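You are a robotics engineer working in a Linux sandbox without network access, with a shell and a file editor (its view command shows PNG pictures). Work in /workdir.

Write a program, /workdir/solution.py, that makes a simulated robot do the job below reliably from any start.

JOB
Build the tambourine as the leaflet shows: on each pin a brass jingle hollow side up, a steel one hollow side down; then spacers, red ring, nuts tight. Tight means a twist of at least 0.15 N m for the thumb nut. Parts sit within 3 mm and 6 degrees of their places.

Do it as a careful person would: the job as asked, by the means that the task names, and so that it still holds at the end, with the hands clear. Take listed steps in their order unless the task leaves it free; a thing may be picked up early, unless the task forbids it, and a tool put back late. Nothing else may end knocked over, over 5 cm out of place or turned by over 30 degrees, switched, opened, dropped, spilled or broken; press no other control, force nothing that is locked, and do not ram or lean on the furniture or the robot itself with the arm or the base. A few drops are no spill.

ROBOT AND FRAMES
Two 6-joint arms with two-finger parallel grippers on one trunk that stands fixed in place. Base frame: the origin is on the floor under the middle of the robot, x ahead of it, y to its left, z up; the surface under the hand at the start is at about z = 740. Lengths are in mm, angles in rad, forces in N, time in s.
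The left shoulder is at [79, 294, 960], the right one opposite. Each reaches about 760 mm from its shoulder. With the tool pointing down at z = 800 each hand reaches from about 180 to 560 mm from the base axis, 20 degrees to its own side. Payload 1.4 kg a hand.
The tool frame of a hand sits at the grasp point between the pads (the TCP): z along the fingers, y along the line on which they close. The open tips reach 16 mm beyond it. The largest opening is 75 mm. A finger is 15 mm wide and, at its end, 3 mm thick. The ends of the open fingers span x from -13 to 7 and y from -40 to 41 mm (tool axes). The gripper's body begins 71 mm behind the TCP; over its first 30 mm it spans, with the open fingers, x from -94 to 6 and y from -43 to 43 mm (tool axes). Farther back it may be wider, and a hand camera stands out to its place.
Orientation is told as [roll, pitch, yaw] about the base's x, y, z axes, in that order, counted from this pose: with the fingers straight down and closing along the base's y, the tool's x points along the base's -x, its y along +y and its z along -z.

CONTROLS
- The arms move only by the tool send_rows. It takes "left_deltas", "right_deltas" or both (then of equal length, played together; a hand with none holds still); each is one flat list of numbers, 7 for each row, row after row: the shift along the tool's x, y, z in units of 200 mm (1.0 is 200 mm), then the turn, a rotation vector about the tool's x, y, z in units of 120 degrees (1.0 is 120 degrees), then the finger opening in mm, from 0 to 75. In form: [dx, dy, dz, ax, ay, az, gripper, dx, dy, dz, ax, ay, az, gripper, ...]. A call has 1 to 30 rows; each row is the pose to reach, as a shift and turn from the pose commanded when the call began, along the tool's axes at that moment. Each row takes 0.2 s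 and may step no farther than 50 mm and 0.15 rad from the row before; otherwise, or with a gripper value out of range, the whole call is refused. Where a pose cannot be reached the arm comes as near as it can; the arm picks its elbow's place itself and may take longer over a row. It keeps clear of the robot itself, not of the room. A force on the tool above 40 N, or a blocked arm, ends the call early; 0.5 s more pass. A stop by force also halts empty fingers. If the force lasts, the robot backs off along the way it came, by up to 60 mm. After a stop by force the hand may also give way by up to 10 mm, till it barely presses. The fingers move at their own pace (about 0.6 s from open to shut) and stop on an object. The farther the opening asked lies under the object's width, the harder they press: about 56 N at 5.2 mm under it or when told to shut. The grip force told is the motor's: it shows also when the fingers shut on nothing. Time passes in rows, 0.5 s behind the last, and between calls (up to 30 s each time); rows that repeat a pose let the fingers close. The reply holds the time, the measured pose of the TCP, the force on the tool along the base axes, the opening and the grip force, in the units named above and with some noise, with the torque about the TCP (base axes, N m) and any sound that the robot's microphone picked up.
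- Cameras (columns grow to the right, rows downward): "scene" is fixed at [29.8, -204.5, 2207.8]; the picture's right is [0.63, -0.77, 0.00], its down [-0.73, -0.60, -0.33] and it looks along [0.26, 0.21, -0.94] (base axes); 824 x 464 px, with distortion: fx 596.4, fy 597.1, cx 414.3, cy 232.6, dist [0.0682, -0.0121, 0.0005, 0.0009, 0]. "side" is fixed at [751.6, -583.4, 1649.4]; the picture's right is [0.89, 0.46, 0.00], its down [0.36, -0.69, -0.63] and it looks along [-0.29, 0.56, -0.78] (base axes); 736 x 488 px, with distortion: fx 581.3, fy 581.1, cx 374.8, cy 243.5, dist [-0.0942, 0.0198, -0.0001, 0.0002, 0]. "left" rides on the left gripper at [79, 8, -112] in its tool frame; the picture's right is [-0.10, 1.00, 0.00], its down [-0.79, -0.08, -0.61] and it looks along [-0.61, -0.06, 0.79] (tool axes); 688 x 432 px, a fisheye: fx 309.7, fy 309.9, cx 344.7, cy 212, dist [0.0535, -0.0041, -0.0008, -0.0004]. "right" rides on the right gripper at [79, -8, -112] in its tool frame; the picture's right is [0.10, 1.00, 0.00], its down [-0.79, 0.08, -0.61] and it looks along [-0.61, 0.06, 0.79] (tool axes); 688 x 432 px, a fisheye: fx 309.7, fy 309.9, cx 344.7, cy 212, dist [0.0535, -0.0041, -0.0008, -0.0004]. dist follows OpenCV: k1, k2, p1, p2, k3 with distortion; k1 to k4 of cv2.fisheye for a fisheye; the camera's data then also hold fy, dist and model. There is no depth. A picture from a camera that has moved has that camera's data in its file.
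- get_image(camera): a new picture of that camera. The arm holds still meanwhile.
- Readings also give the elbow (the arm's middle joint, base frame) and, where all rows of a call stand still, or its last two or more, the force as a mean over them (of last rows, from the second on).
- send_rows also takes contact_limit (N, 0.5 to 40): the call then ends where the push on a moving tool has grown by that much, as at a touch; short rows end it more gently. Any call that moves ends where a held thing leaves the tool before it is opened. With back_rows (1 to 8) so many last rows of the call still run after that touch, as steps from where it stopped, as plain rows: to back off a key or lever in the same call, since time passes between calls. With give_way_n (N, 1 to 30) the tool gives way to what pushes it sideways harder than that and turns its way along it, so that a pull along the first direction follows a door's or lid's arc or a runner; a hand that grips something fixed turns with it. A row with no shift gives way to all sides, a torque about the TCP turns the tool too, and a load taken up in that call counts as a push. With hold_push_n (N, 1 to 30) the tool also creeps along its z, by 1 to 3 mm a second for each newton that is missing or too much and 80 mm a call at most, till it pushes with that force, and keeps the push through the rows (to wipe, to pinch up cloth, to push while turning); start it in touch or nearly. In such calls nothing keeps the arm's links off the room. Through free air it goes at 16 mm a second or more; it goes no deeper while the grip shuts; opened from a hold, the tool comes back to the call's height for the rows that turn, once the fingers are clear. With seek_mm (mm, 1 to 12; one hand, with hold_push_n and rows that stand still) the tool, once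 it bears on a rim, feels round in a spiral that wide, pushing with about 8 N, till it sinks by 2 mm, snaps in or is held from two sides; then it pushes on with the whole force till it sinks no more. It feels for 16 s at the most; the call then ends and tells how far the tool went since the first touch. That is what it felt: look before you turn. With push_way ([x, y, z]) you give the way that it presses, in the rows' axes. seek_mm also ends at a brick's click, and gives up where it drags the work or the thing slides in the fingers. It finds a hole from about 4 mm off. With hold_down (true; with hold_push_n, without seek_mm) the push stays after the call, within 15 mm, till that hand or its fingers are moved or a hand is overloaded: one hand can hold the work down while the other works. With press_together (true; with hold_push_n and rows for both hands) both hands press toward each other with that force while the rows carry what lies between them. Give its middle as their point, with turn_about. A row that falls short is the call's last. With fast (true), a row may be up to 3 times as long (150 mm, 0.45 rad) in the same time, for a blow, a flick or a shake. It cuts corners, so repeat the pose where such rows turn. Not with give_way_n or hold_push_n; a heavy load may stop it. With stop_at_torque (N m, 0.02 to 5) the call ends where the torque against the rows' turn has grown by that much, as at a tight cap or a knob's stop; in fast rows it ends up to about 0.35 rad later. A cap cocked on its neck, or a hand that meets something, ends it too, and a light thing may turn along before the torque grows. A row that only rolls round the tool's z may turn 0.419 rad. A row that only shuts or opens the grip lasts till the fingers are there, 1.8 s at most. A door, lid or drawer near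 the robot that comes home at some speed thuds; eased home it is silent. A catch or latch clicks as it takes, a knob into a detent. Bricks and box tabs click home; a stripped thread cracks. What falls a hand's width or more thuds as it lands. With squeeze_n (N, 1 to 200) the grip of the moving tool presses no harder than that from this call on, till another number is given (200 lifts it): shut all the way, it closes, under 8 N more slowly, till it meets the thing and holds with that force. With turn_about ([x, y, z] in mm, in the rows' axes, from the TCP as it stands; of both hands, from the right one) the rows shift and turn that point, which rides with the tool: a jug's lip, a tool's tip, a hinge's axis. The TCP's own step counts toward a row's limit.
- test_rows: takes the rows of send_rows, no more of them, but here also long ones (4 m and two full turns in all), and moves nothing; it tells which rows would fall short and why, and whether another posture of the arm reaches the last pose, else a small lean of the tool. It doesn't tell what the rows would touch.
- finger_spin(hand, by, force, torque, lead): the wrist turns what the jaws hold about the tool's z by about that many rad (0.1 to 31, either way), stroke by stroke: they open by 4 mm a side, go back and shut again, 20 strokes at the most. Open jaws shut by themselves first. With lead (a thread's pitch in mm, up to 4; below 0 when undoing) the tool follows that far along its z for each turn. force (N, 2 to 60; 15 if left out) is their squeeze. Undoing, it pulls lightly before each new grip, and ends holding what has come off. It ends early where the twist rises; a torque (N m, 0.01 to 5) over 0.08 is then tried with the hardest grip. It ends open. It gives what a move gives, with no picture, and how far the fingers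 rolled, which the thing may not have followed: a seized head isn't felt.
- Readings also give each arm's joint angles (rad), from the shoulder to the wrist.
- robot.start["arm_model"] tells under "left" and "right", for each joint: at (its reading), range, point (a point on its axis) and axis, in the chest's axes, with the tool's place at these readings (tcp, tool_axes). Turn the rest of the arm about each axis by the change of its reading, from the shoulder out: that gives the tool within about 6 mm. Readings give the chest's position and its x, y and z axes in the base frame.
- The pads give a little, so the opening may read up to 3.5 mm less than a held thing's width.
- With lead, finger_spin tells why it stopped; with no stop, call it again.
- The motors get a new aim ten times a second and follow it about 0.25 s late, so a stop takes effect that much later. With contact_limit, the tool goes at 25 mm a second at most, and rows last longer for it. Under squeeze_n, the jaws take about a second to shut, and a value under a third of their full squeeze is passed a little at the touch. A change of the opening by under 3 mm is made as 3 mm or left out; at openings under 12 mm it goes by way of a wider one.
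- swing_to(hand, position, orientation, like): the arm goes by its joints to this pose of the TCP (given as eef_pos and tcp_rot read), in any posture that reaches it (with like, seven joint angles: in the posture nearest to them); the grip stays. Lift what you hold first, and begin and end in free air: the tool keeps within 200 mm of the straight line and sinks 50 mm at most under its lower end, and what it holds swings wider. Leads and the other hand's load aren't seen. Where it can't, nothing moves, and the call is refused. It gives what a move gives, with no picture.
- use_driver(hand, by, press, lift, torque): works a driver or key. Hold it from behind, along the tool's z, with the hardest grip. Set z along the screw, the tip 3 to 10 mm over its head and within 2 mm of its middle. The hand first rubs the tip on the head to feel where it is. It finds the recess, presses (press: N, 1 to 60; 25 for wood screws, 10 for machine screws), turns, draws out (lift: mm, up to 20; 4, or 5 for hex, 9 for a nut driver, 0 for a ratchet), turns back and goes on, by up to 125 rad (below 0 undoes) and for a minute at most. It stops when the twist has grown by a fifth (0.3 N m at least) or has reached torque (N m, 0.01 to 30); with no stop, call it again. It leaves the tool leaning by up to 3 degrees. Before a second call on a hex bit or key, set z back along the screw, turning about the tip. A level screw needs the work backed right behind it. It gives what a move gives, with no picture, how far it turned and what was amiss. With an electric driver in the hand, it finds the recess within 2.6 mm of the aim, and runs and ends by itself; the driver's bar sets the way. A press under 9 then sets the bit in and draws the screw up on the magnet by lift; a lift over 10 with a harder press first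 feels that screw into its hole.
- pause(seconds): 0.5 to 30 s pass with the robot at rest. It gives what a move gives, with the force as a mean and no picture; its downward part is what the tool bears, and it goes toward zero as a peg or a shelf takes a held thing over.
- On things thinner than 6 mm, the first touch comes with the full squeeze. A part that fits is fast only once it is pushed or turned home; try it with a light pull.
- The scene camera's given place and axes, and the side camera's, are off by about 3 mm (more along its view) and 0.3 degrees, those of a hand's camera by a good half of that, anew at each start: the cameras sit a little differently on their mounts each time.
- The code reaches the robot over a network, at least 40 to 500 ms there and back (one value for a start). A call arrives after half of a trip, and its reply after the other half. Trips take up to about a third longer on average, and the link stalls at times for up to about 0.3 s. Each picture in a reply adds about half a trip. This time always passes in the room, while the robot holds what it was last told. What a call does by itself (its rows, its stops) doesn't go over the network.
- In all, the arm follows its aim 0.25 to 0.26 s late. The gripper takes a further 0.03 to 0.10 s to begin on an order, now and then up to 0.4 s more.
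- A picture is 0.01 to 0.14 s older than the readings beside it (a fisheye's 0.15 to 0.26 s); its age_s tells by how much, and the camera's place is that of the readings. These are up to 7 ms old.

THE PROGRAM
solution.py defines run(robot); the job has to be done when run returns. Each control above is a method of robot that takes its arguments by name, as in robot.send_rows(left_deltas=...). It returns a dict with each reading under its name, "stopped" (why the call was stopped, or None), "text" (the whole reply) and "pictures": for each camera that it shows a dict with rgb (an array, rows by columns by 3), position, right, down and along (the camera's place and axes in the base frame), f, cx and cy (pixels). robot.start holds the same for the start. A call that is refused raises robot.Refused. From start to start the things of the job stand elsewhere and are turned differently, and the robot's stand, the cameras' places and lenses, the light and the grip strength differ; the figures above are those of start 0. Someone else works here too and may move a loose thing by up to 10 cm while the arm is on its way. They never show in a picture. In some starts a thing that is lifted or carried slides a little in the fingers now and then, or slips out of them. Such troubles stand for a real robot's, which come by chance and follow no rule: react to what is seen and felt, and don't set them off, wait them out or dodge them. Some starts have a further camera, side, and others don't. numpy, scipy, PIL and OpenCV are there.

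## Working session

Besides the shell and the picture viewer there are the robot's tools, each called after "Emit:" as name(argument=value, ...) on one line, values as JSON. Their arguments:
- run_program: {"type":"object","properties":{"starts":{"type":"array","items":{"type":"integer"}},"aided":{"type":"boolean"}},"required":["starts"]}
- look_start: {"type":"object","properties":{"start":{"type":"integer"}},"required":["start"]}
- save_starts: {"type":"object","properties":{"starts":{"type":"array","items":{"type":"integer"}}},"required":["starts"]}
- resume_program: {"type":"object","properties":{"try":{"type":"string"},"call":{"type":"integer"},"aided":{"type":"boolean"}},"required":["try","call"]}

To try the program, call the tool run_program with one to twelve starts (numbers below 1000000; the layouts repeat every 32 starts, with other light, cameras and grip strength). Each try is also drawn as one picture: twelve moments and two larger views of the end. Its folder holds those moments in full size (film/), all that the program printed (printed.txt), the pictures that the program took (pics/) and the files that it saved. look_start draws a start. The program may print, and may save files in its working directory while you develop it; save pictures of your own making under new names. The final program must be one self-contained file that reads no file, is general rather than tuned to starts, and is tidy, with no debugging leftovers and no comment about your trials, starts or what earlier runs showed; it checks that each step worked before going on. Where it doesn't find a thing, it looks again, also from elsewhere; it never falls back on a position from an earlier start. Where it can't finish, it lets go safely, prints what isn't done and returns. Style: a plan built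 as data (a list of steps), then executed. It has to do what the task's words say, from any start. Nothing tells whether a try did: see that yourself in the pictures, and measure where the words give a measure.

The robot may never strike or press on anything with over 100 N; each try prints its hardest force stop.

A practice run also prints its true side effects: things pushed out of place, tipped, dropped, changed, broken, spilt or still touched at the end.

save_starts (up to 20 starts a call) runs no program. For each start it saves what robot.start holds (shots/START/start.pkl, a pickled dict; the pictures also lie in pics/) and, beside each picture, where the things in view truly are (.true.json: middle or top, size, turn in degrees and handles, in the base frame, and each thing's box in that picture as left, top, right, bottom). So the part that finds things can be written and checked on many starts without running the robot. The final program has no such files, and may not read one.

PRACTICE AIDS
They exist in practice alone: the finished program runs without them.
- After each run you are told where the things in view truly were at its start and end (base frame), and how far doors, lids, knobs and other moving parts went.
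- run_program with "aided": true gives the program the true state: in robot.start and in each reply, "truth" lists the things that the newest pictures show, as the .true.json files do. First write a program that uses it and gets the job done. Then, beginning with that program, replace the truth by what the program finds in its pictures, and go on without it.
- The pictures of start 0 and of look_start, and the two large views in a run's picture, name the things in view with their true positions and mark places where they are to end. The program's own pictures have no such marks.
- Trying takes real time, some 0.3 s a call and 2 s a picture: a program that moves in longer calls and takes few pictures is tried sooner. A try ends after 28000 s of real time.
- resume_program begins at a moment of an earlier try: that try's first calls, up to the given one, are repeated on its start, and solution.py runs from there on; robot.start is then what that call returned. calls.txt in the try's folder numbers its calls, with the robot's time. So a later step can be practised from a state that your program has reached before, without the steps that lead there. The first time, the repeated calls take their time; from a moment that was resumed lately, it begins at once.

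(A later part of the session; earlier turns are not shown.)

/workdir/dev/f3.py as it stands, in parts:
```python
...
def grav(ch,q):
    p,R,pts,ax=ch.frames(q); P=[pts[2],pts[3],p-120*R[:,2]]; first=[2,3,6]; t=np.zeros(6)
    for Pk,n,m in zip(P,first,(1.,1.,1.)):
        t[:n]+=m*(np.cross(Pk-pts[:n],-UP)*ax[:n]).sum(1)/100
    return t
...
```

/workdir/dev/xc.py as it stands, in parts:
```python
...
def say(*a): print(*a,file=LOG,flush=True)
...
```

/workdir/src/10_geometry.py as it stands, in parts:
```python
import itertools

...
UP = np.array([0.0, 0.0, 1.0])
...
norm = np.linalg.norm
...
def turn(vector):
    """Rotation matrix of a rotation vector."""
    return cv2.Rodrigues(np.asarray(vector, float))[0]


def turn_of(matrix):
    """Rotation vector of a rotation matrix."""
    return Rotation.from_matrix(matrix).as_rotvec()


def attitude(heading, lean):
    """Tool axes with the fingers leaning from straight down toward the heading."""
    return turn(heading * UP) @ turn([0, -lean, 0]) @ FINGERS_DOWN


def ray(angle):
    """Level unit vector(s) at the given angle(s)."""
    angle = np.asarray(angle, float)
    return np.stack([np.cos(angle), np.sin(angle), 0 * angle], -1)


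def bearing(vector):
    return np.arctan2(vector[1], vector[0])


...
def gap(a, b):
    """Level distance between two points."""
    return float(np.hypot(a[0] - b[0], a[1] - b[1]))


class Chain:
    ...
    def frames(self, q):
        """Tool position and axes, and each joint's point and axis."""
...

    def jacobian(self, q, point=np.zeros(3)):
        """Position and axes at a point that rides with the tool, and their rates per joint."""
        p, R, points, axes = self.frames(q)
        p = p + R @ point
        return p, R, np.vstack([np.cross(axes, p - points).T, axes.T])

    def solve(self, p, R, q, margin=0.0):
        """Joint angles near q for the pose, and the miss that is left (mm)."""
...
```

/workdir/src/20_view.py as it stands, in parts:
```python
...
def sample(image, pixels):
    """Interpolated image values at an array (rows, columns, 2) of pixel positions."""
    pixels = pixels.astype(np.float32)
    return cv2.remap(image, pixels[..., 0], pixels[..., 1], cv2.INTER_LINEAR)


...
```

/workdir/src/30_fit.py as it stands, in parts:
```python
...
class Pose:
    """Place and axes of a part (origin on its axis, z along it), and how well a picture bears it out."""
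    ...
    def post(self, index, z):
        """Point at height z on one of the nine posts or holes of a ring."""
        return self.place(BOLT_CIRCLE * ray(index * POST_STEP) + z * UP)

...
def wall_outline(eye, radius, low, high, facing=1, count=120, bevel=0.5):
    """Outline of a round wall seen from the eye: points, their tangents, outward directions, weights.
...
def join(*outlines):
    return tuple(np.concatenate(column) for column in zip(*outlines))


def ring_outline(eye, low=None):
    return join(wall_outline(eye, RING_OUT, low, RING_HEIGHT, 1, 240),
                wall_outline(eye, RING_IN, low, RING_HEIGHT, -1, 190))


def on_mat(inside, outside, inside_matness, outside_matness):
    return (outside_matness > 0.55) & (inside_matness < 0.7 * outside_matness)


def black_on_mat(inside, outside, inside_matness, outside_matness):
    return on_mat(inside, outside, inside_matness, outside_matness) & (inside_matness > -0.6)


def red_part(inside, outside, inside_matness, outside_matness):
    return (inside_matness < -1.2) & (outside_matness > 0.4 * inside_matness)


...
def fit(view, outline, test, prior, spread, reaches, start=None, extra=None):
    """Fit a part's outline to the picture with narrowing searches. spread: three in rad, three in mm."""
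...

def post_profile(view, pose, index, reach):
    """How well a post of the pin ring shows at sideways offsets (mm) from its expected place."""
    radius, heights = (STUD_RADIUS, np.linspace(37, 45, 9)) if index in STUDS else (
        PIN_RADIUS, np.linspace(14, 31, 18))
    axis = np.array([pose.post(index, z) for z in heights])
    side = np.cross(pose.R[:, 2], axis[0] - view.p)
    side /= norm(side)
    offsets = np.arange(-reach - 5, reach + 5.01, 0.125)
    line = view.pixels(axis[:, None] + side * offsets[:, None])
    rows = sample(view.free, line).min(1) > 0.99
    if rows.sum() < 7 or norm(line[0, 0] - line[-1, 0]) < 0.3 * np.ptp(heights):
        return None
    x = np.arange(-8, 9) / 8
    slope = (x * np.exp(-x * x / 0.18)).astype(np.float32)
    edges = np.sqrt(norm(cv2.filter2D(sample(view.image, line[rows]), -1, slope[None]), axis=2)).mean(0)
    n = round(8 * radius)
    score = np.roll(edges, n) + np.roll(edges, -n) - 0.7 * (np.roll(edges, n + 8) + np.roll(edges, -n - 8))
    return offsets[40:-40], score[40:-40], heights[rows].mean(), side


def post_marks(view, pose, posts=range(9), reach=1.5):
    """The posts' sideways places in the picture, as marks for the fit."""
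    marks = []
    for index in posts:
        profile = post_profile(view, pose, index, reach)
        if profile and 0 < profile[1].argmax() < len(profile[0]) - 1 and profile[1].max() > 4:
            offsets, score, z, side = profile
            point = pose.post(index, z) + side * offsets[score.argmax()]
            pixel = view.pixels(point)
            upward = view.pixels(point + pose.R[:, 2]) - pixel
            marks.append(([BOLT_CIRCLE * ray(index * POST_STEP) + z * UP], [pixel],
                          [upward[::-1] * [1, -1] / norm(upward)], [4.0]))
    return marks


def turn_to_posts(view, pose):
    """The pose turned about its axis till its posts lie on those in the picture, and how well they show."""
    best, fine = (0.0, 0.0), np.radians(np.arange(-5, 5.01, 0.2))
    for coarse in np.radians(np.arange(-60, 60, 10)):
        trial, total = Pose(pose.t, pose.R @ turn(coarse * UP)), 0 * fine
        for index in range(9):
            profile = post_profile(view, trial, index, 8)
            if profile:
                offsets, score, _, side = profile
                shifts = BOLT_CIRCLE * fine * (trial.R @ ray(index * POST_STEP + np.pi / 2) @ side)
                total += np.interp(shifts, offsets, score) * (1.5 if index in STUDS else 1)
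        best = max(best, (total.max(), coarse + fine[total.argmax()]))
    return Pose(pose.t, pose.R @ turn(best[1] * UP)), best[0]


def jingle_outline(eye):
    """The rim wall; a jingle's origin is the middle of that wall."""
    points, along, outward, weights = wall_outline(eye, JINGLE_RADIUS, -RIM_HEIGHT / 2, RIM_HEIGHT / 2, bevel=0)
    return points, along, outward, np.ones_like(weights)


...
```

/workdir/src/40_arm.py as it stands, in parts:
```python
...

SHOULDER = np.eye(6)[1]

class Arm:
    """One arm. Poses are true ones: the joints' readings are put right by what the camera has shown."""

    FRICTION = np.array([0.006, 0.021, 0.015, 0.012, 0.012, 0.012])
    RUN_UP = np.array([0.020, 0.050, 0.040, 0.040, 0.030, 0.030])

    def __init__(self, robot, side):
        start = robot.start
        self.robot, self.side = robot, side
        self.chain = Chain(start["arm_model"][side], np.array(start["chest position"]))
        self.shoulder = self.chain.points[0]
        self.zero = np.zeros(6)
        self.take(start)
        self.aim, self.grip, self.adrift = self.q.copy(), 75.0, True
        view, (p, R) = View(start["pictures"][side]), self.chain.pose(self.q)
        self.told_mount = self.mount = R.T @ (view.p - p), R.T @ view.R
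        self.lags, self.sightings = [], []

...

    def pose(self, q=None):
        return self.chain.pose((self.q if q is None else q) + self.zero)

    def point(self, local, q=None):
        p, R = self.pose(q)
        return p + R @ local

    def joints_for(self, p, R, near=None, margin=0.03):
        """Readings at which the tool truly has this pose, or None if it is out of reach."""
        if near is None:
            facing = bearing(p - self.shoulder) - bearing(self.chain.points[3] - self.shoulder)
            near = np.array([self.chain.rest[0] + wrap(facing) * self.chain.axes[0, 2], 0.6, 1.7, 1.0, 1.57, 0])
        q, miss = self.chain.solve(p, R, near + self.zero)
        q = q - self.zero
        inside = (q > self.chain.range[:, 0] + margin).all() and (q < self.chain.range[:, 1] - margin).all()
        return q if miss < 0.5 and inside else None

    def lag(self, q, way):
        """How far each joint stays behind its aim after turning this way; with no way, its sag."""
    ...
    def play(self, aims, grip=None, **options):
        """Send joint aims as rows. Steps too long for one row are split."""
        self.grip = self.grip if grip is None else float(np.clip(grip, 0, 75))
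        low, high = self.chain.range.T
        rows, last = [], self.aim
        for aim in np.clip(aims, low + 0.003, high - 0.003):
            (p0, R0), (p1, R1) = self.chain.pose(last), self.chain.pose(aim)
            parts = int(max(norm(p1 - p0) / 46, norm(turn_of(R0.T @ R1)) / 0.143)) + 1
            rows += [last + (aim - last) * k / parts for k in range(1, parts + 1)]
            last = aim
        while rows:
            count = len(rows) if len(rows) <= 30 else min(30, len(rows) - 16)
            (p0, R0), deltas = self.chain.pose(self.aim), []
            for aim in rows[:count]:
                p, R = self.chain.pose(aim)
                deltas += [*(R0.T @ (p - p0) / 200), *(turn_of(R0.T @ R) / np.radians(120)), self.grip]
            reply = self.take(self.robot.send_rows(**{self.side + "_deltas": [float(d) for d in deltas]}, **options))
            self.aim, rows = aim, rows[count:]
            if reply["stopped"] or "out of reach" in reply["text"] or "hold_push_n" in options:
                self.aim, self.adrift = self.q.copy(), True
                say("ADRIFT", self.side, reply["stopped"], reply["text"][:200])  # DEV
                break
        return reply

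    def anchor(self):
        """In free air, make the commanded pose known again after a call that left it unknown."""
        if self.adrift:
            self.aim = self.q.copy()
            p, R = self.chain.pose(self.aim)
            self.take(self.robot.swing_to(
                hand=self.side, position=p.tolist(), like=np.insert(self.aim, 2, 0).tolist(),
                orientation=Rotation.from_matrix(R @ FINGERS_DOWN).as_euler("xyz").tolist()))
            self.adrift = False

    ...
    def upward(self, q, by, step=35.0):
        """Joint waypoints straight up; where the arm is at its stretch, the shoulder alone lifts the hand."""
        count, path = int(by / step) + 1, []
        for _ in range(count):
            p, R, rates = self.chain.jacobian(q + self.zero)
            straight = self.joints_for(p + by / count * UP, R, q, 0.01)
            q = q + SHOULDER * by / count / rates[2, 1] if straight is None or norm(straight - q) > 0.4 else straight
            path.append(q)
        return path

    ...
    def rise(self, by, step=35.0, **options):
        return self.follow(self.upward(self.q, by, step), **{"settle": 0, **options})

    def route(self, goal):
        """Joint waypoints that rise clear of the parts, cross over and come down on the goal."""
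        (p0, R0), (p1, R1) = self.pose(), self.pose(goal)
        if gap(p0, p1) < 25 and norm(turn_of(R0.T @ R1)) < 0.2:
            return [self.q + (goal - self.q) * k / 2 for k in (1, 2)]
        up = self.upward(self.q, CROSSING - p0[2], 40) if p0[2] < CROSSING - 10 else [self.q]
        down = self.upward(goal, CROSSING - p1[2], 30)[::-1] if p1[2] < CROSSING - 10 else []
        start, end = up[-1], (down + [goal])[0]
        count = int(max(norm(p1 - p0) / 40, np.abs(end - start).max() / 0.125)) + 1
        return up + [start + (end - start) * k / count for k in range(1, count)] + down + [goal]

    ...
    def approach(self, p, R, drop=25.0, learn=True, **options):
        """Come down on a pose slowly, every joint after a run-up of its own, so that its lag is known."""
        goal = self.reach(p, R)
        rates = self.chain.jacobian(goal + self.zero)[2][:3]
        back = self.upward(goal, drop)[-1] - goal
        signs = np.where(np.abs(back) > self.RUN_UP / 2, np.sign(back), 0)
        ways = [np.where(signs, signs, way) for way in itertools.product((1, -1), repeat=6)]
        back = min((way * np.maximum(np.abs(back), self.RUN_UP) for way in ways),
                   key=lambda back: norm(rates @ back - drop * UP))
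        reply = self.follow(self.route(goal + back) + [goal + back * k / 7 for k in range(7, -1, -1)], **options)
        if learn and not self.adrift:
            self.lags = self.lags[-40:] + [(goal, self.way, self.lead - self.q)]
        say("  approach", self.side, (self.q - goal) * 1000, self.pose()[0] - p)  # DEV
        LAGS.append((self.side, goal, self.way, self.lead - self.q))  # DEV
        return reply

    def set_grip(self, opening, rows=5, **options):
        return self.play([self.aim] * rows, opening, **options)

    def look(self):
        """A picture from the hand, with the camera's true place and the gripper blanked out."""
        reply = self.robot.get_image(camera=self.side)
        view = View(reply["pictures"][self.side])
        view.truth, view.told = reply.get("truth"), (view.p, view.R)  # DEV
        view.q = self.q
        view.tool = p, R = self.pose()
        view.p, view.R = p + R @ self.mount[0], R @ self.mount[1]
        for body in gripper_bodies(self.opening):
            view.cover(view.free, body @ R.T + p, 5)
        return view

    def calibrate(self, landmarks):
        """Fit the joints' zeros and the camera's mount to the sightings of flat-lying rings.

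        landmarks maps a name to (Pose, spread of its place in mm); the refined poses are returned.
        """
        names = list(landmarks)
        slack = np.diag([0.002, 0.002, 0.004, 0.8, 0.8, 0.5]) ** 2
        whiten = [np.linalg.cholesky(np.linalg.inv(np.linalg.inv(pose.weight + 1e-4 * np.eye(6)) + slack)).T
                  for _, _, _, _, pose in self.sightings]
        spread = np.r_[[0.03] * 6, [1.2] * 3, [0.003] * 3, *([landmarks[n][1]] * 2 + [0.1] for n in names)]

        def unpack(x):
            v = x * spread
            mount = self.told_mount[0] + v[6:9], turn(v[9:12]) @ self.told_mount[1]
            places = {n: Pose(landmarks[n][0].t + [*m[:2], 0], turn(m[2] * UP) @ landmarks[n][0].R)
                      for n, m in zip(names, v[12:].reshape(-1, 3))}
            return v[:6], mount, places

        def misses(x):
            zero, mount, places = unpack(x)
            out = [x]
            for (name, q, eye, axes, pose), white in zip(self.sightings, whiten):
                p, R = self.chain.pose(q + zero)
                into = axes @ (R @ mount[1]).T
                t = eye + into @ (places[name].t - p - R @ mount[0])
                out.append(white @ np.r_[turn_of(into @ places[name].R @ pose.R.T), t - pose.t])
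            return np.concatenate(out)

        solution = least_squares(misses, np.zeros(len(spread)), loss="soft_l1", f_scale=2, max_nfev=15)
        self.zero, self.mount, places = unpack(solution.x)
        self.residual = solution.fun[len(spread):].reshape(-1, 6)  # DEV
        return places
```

View /workdir/dev/m1.png

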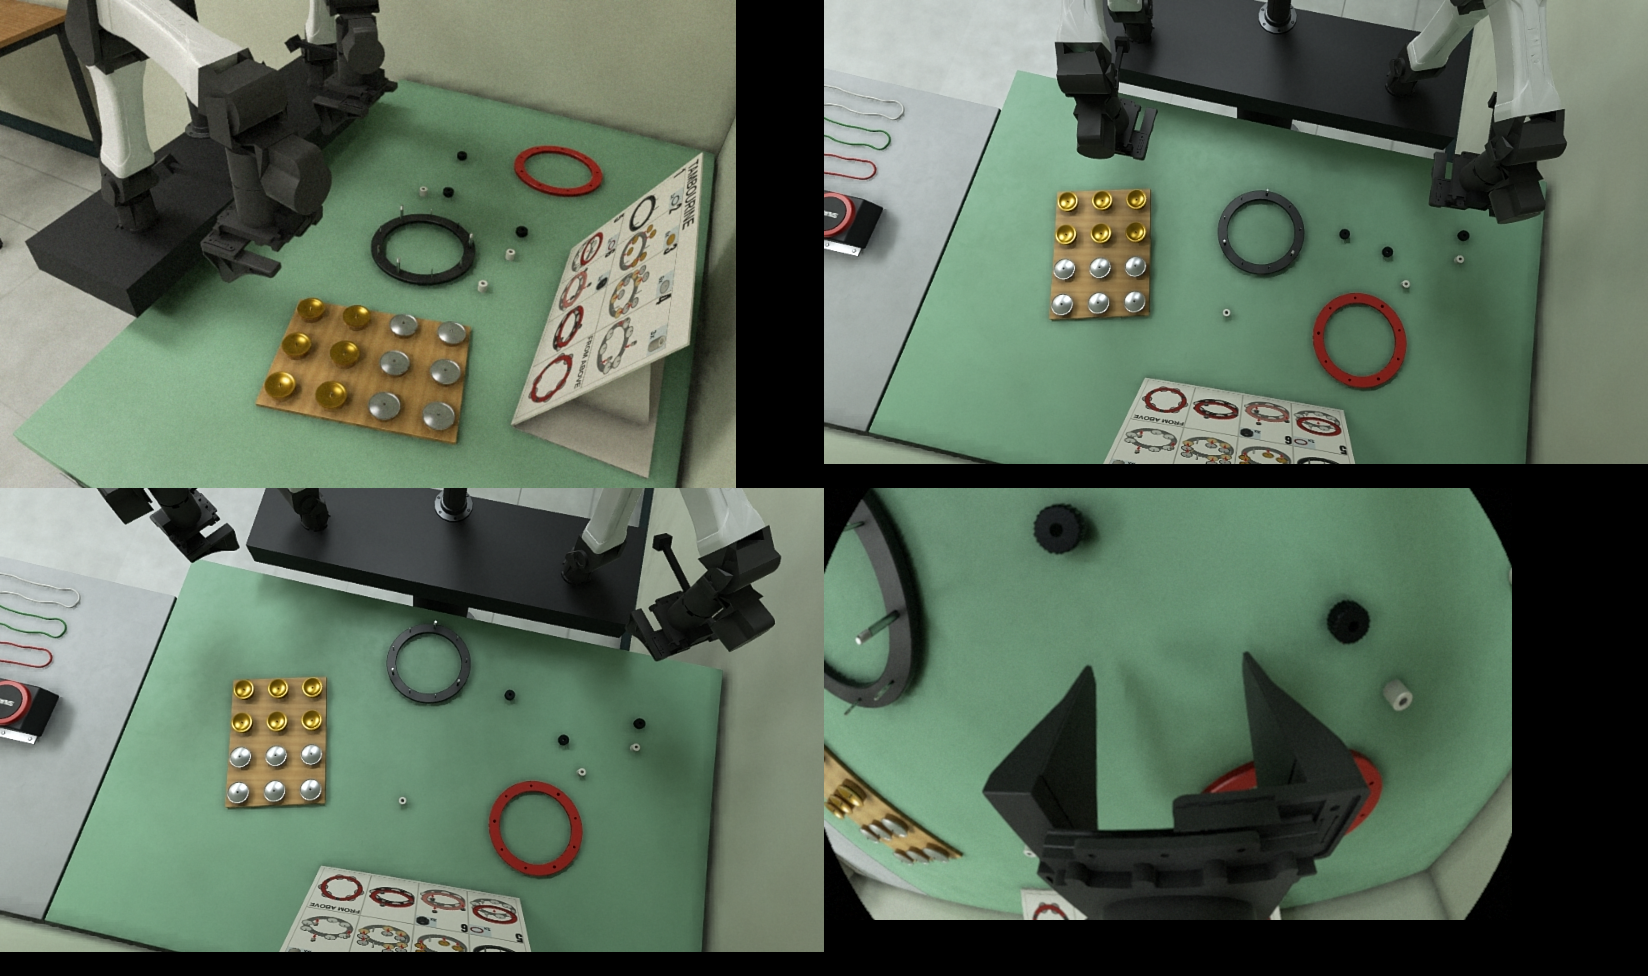

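```bash
cd /workdir
cat > src/15_parts.py <<'E'


# ------------------------------------------------------------------------------- the parts (in mm)

TABLE = 740.0
WORKTOP = 165.0, 850.0, 720.0  # nearest and farthest x, and widest y, at which parts are looked for
CROSSING = 850.0  # height at which a hand passes over everything
RING_OUT, RING_IN, RING_HEIGHT, BOLT_CIRCLE = 98.0, 76.0, 10.0, 87.0
STUD_RADIUS, STUD_TOP = 3.0, 47.0
PIN_RADIUS, PIN_TOP = 1.5, 33.5
POST_STEP = 2 * np.pi / 9
STUDS, PINS = (0, 3, 6), (1, 2, 4, 5, 7, 8)
RED_SEAT = 26.0

# A round part's origin is the middle of the wall that the fingers hold. Its wall is twice `half` high and
# the lower mouth of its hole lies `mouth` above the origin. The origin lies `stored` above the table where
# the part is kept, `fallen` above it on the bare mat, and `seat` above it in the tambourine.
Part = namedtuple("Part", "radius half mouth stored fallen seat tip")
PARTS = {
    "brass jingle": Part(22.5, 0.9, -4.1, 22.1, 4.1, 14.1, PIN_TOP),
    "steel jingle": Part(22.5, 0.9, 2.6, 18.9, 0.9, 15.9, PIN_TOP),
    "spacer": Part(8.0, 8.0, -8.0, 8.0, 8.0, 18.0, STUD_TOP),
    "nut": Part(11.0, 7.0, -7.0, 7.0, 7.0, 43.0, STUD_TOP),
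}
E
sed -i 's/^import itertools/import itertools\nfrom collections import namedtuple/' src/10_geometry.py
python - <<'E'
p='/workdir/src/30_fit.py'; s=open(p).read()
a=s.index('def jingle_outline(eye):')
s=s[:a]+'''def hole_patch(view, pose, index, top):
    """How dark the red ring's face is round one of its holes, and the points of that patch."""
    grid = np.arange(-6.5, 6.6, 0.5)
    local = np.stack(np.broadcast_arrays(grid[:, None], grid[None], 0), -1)
    points = pose.post(index, top) + local @ pose.R.T
    pixels, r = view.pixels(points), norm(local, axis=2)
    if sample(view.free, pixels).min() < 0.99:
        return None
    colour = sample(view.image, pixels)
    red = colour[..., 0] - colour[..., 1]
    face = np.median(red[r > 5.5])
    return (np.clip(1 - red / face, 0, 1) * (r < 6.5), points) if face > 15 else None


def hole_marks(view, pose, holes=range(9), top=RING_HEIGHT):
    """The middles of the red ring's holes in the picture, as marks for the fit."""
    marks = []
    for index in holes:
        patch = hole_patch(view, pose, index, top)
        weights = np.clip(patch[0] - 0.35, 0, 0.3) if patch else np.zeros(1)
        if weights.sum() > 8:
            pixel = view.pixels((patch[1] * weights[..., None]).sum((0, 1)) / weights.sum())
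            marks.append(([BOLT_CIRCLE * ray(index * POST_STEP) + top * UP] * 2, [pixel] * 2, np.eye(2), [4.0] * 2))
    return marks


def turn_to_holes(view, pose):
    """The red ring's pose turned till its holes lie on those in the picture, and how surely the wide ones do."""
    angles = np.arange(720) * np.pi / 360
    pixels = view.pixels(pose.place(np.array([r * ray(angles) + RING_HEIGHT * UP for r in (85, 86, 87, 88, 89)])))
    colour = sample(view.image, pixels).mean(0)
    red = colour[:, 0] - colour[:, 1]
    face = np.median([np.roll(red, shift) for shift in range(-14, 15, 2)], axis=0)
    dark = (1 - red / np.maximum(face, 10)) * (sample(view.free, pixels).min(0) > 0.99) * (face > 15)
    folded = dark.reshape(9, 80).sum(0)
    phase = sum(np.roll(folded, shift) for shift in range(-3, 4)).argmax() * np.pi / 360
    pose = Pose(pose.t, pose.R @ turn(phase * UP))
    patches = {index: hole_patch(view, pose, index, RING_HEIGHT) for index in range(9)}
    areas = {index: (patch[0] > 0.5).sum() / 4 for index, patch in patches.items() if patch}
    means = [np.mean([area for index, area in areas.items() if index % 3 == k] or [0]) for k in range(3)]
    say("holes", np.round(list(areas.values())), list(areas))  # DEV
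    return (Pose(pose.t, pose.R @ turn(np.argmax(means) * POST_STEP * UP)),
            max(means) / max(np.median(means), 1) if min(means) > 5 else 0.0)


def part_outline(kind):
    """Outline of a small round part: the edges of its wall, and the wall's flanks where it is tall."""
    part = PARTS[kind]

    def outline(eye):
        points, along, outward, _ = wall_outline(
            eye, part.radius, -part.half, part.half, count=int(40 + 3.5 * part.radius), bevel=0)
        edges = points, along, outward, np.ones(len(points))
        if part.half < 3 or norm(eye[:2]) < 3 * part.radius:
            return edges
        out = np.repeat(ray(bearing(eye) + np.arccos(part.radius / norm(eye[:2])) * np.array([1, -1])), 6, axis=0)
        heights = np.tile(np.linspace(-0.7, 0.7, 6), 2)[:, None] * part.half
        return join(edges, (part.radius * out + heights * UP, 0 * out + UP, out, np.ones(12)))

    return outline


def yellowness(colour):
    return np.log((colour[..., 1] + 6) / (colour[..., 2] + 6))


def brass_edge(inside, outside, inside_matness, outside_matness):
    return (yellowness(inside) > 0.3) & (yellowness(inside) > yellowness(outside) + 0.12) & (inside_matness < 0.5)


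def steel_edge(inside, outside, inside_matness, outside_matness):
    plain = (yellowness(inside) < 0.4) & (inside_matness > -0.5) & (inside_matness < 0.8)
    return plain & ((yellowness(outside) > yellowness(inside) + 0.12) | (outside_matness > inside_matness + 0.25)
                    | (inside[..., 1] > 1.6 * outside[..., 1]))


def spacer_edge(inside, outside, inside_matness, outside_matness):
    return (inside[..., 0] > 1.1 * outside[..., 0]) & (np.abs(inside_matness) < 0.9)


def nut_edge(inside, outside, inside_matness, outside_matness):
    return inside.max(-1) < 0.65 * outside.max(-1)


EDGES = {"brass jingle": brass_edge, "steel jingle": steel_edge, "spacer": spacer_edge, "nut": nut_edge}
'''
s=s.replace('''def ring_outline(eye, low=None):
    return join(wall_outline(eye, RING_OUT, low, RING_HEIGHT, 1, 240),
                wall_outline(eye, RING_IN, low, RING_HEIGHT, -1, 190))
''','''def ring_outline(low=None, top=RING_HEIGHT, hidden=()):
    """Outline of a ring, less what lies behind the level discs (middle, radius) in `hidden`."""
    def outline(eye):
        edges = join(wall_outline(eye, RING_OUT, low, top, 1, 240), wall_outline(eye, RING_IN, low, top, -1, 190))
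        points, shown = edges[0], np.ones(len(edges[0]), bool)
        for middle, radius in hidden:
            passing = points + (eye - points) * ((middle[2] - points[:, 2]) / (eye[2] - points[:, 2]))[:, None]
            shown &= norm(passing - middle, axis=1) > radius
        return tuple(column[shown] for column in edges)

    return outline
''')
s=s.replace('''def post_profile(view, pose, index, reach):''','''def post_profile(view, pose, index, reach, bare=14.0):''')
s=s.replace("np.linspace(14, 31, 18))","np.arange(bare, 31.1))")
s=s.replace("def post_marks(view, pose, posts=range(9), reach=1.5):","def post_marks(view, pose, posts=range(9), bare=14.0):").replace("profile = post_profile(view, pose, index, reach)\n        if profile and 0","profile = post_profile(view, pose, index, 1.8, bare)\n        if profile and 0")
s=s.replace("def turn_to_posts(view, pose):","def turn_to_posts(view, pose, posts=range(9), bare=14.0):").replace('''        for index in range(9):
            profile = post_profile(view, trial, index, 8)''','''        for index in posts:
            profile = post_profile(view, trial, index, 8, bare)''')
s=s.replace("def red_part(","def red_edge(").replace("def black_on_mat(","def black_edge(")
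s=s.replace('''def on_mat(inside, outside, inside_matness, outside_matness):
    return (outside_matness > 0.55) & (inside_matness < 0.7 * outside_matness)


''','').replace("return on_mat(inside, outside, inside_matness, outside_matness) & (inside_matness > -0.6)","return (outside_matness > 0.55) & (inside_matness < 0.7 * outside_matness) & (inside_matness > -0.6)")
open(p,'w').write(s)

p='/workdir/src/40_arm.py'; s=open(p).read()
s=s.replace('''    RUN_UP =''','''    FLEX = np.array([0, 1.2, 2, 12, 10, 0]) / 1000
    RUN_UP =''')
s=s.replace("np.array([0.006, 0.021, 0.015, 0.012, 0.012, 0.012])","np.array([0.009, 0.022, 0.013, 0.012, 0.013, 0.011])")
s=s.replace("self.zero = np.zeros(6)","self.zero, self.flex = -self.FLEX * self.chain.load(self.chain.rest), self.FLEX")
s=s.replace('''    def pose(self, q=None):
        return self.chain.pose((self.q if q is None else q) + self.zero)
''','''    def true(self, q):
        """The joints' true angles at these readings: their zeros are off, and they bend under the arm's weight."""
        return q + self.zero + self.flex * self.chain.load(q)

    def pose(self, q=None):
        return self.chain.pose(self.true(self.q if q is None else q))

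    def rates(self, q, local=np.zeros(3)):
        """How far a point of the tool moves for each radian of each joint."""
        return self.chain.jacobian(self.true(q), local)[2][:3]
''')
s=s.replace('''        q, miss = self.chain.solve(p, R, near + self.zero)
        q = q - self.zero
''','''        true, miss = self.chain.solve(p, R, self.true(near), -0.1)
        q = 2 * true - self.true(true)
        q += true - self.true(q)
''')
s=s.replace('''            p, R, rates = self.chain.jacobian(q + self.zero)
            straight = self.joints_for(p + by / count * UP, R, q, 0.01)
            q = q + SHOULDER * by / count / rates[2, 1] if straight is None or norm(straight - q) > 0.4 else straight
''','''            p, R = self.pose(q)
            straight = self.joints_for(p + by / count * UP, R, q)
            if straight is None or norm(straight - q) > 0.4:
                straight = q + SHOULDER * by / count / self.rates(q)[2, 1]
            q = straight
''')
s=s.replace("rates = self.chain.jacobian(goal + self.zero)[2][:3]","rates = self.rates(goal)")
s=s.replace('''        (p0, R0), (p1, R1) = self.pose(), self.pose(goal)
''','''        if self.adrift:
            if self.pose()[0][2] < CROSSING - 30:
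                self.rise(CROSSING - 20 - self.pose()[0][2])
            self.anchor()
        (p0, R0), (p1, R1) = self.pose(), self.pose(goal)
''')
s=s.replace("if gap(p0, p1) < 25 and norm(turn_of(R0.T @ R1)) < 0.2:","if gap(p0, p1) < 30 and norm(turn_of(R0.T @ R1)) < 0.3 and p0[2] > p1[2] - 10:")
s=s.replace('''reply["text"][:200])''','''reply["text"][-300:])''')
s=s.replace('''    def set_grip(''','''    def swing_onto(self, local, target):
        """Joint angles that bring a point of the tool to the target by the shoulder and the last two joints."""
        q = self.q.copy()
        for _ in range(4):
            q[FINE] += np.linalg.solve(self.rates(q, local)[:, FINE], target - self.point(local, q))
        return q

    def shift(self, change, rows=1, hold=4, relax=True):
        """Turn some joints by so much and leave the others at rest in the middle of their friction."""
        rest = self.q + self.lag(self.q, 0 * change)
        rest = np.clip(self.aim, rest - 0.4 * self.FRICTION, rest + 0.4 * self.FRICTION)
        led = np.where(change, self.q + self.lag(self.q, np.sign(change)), rest)
        aims = [led + change * k / rows for k in range(1, rows + 1)] + [led + change] * hold
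        return self.play(aims + [np.where(change, self.q + change + self.lag(self.q, 0 * change), rest)] * relax)

    def line_up(self, local, target):
        """Turn the wrist till the shoulder's arc leads a point of the tool through the target."""
        for _ in range(4):
            change = (self.swing_onto(local, target) - self.q) * WRIST
            change *= np.abs(change) * norm(self.rates(self.q, local), axis=0) > 0.22
            if not change.any():
                break
            before = self.q  # DEV
            self.shift(change)
            say("      nudge", change[4:] * 1000, (self.q - before) * 1000)  # DEV

    def dip(self, local, height, relax=False):
        """Bring a point of the tool to this height by the shoulder alone; what stops it is pressed lightly."""
        by = height - self.point(local)[2]
        return self.shift(SHOULDER * by / self.rates(self.q, local)[2, 1], int(abs(by) / 6) + 1, 2, relax)

    def set_grip(''')
s=s.replace("SHOULDER = np.eye(6)[1]","SHOULDER, WRIST, FINE = np.array([0, 1, 0, 0, 0, 0]), np.array([0, 0, 0, 0, 1, 1]), [1, 4, 5]")
a=s.index('    def calibrate(')
s=s[:a]+'''    def calibrate(self, landmarks):
        """Fit the joints' zeros and bending and the camera's mount to the sightings of flat-lying rings.

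        landmarks maps a name to (Pose, spread of its place in mm); the refined poses are returned.
        """
        names = [name for name in landmarks if any(name == sighting[0] for sighting in self.sightings)]
        slack = np.diag([0.0015, 0.0015, 0.004, 0.8, 0.8, 0.4]) ** 2
        whiten = [np.linalg.cholesky(np.linalg.inv(np.linalg.inv(pose.weight + 1e-4 * np.eye(6)) + slack)).T
                  for _, _, pose in self.sightings]
        loads = [self.chain.load(view.q) for _, view, _ in self.sightings]
        spread = np.r_[[0.03] * 6, 0.35 * self.FLEX, [1.2] * 3, [0.003] * 3,
                       np.ravel([[landmarks[name][1]] * 2 + [0.1] for name in names])]

        def unpack(x):
            v = x * spread
            flex = self.FLEX + v[6:12]
            mount = self.told_mount[0] + v[12:15], turn(v[15:18]) @ self.told_mount[1]
            places = {n: Pose(landmarks[n][0].t + [*m[:2], 0], turn(m[2] * UP) @ landmarks[n][0].R)
                      for n, m in zip(names, v[18:].reshape(-1, 3))}
            return v[:6] - 0.5 * flex * np.mean(loads, axis=0), flex, mount, places

        def misses(x):
            zero, flex, mount, places = unpack(x)
            out = [x]
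            for (name, view, pose), white, load in zip(self.sightings, whiten, loads):
                p, R = self.chain.pose(view.q + zero + flex * load)
                into = view.R @ (R @ mount[1]).T
                t = view.p + into @ (places[name].t - p - R @ mount[0])
                out.append(white @ np.r_[turn_of(into @ places[name].R @ pose.R.T), t - pose.t])
            return np.concatenate(out)

        solution = least_squares(misses, np.zeros(len(spread)), loss="soft_l1", f_scale=2, max_nfev=15)
        self.zero, self.flex, self.mount, places = unpack(solution.x)
        self.residual = solution.fun[len(spread):].reshape(-1, 6)  # DEV
        return places
'''
s=s.replace("view.q = self.q\n","view.q = self.q\n")
open(p,'w').write(s)
p='/workdir/src/10_geometry.py'; s=open(p).read()
s=s.replace('''    def jacobian(''','''    def load(self, q):
        """Roughly the torque (N m) that the arm's own weight puts on each joint."""
        p, R, points, axes = self.frames(q)
        torque = np.zeros(6)
        for place, joints in ((points[2], 2), (points[3], 3), (p - 120 * R[:, 2], 6)):
            arms = place - points[:joints]
            torque[:joints] += (arms[:, 0] * axes[:joints, 1] - arms[:, 1] * axes[:joints, 0]) / 100
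        return torque

    def jacobian(''')
open(p,'w').write(s)
E
python - <<'E'
import sys,time; sys.path.insert(0,'/workdir/dev')
from lib import *
exec(open('/workdir/dev/f3.py').read().split('for s in (0,8,12)')[0].split('from lib import *')[1])
st=pickle.load(open('/workdir/shots/0/start.pkl','rb'))
class Rb: start=st
for side in('left','right'):
    A=Arm(Rb,side); print(A.chain.load(A.q),grav(A.chain,A.q))
    t=time.time(); n=0
    for h in np.arange(-3,3,.1): n+=A.joints_for(np.array([400,0,775.]),attitude(h,.2)) is not None
    print(n,(time.time()-t)/60)
    q=A.joints_for(np.array([400,0,775.]),attitude(0,.2)); print(A.pose(q)[0])
E
```

```text
[ 0.    6.66  4.6  -0.43  0.13 -0.  ] [ 0.    6.66  4.6  -0.43  0.13 -0.  ]
41 0.0017391443252563477
[400.   0. 775.]
[ 0.    5.36  4.66 -0.38 -0.23  0.  ] [ 0.    5.36  4.66 -0.38 -0.23  0.  ]
41 0.0016304731369018554
[400.  -0. 775.]
```

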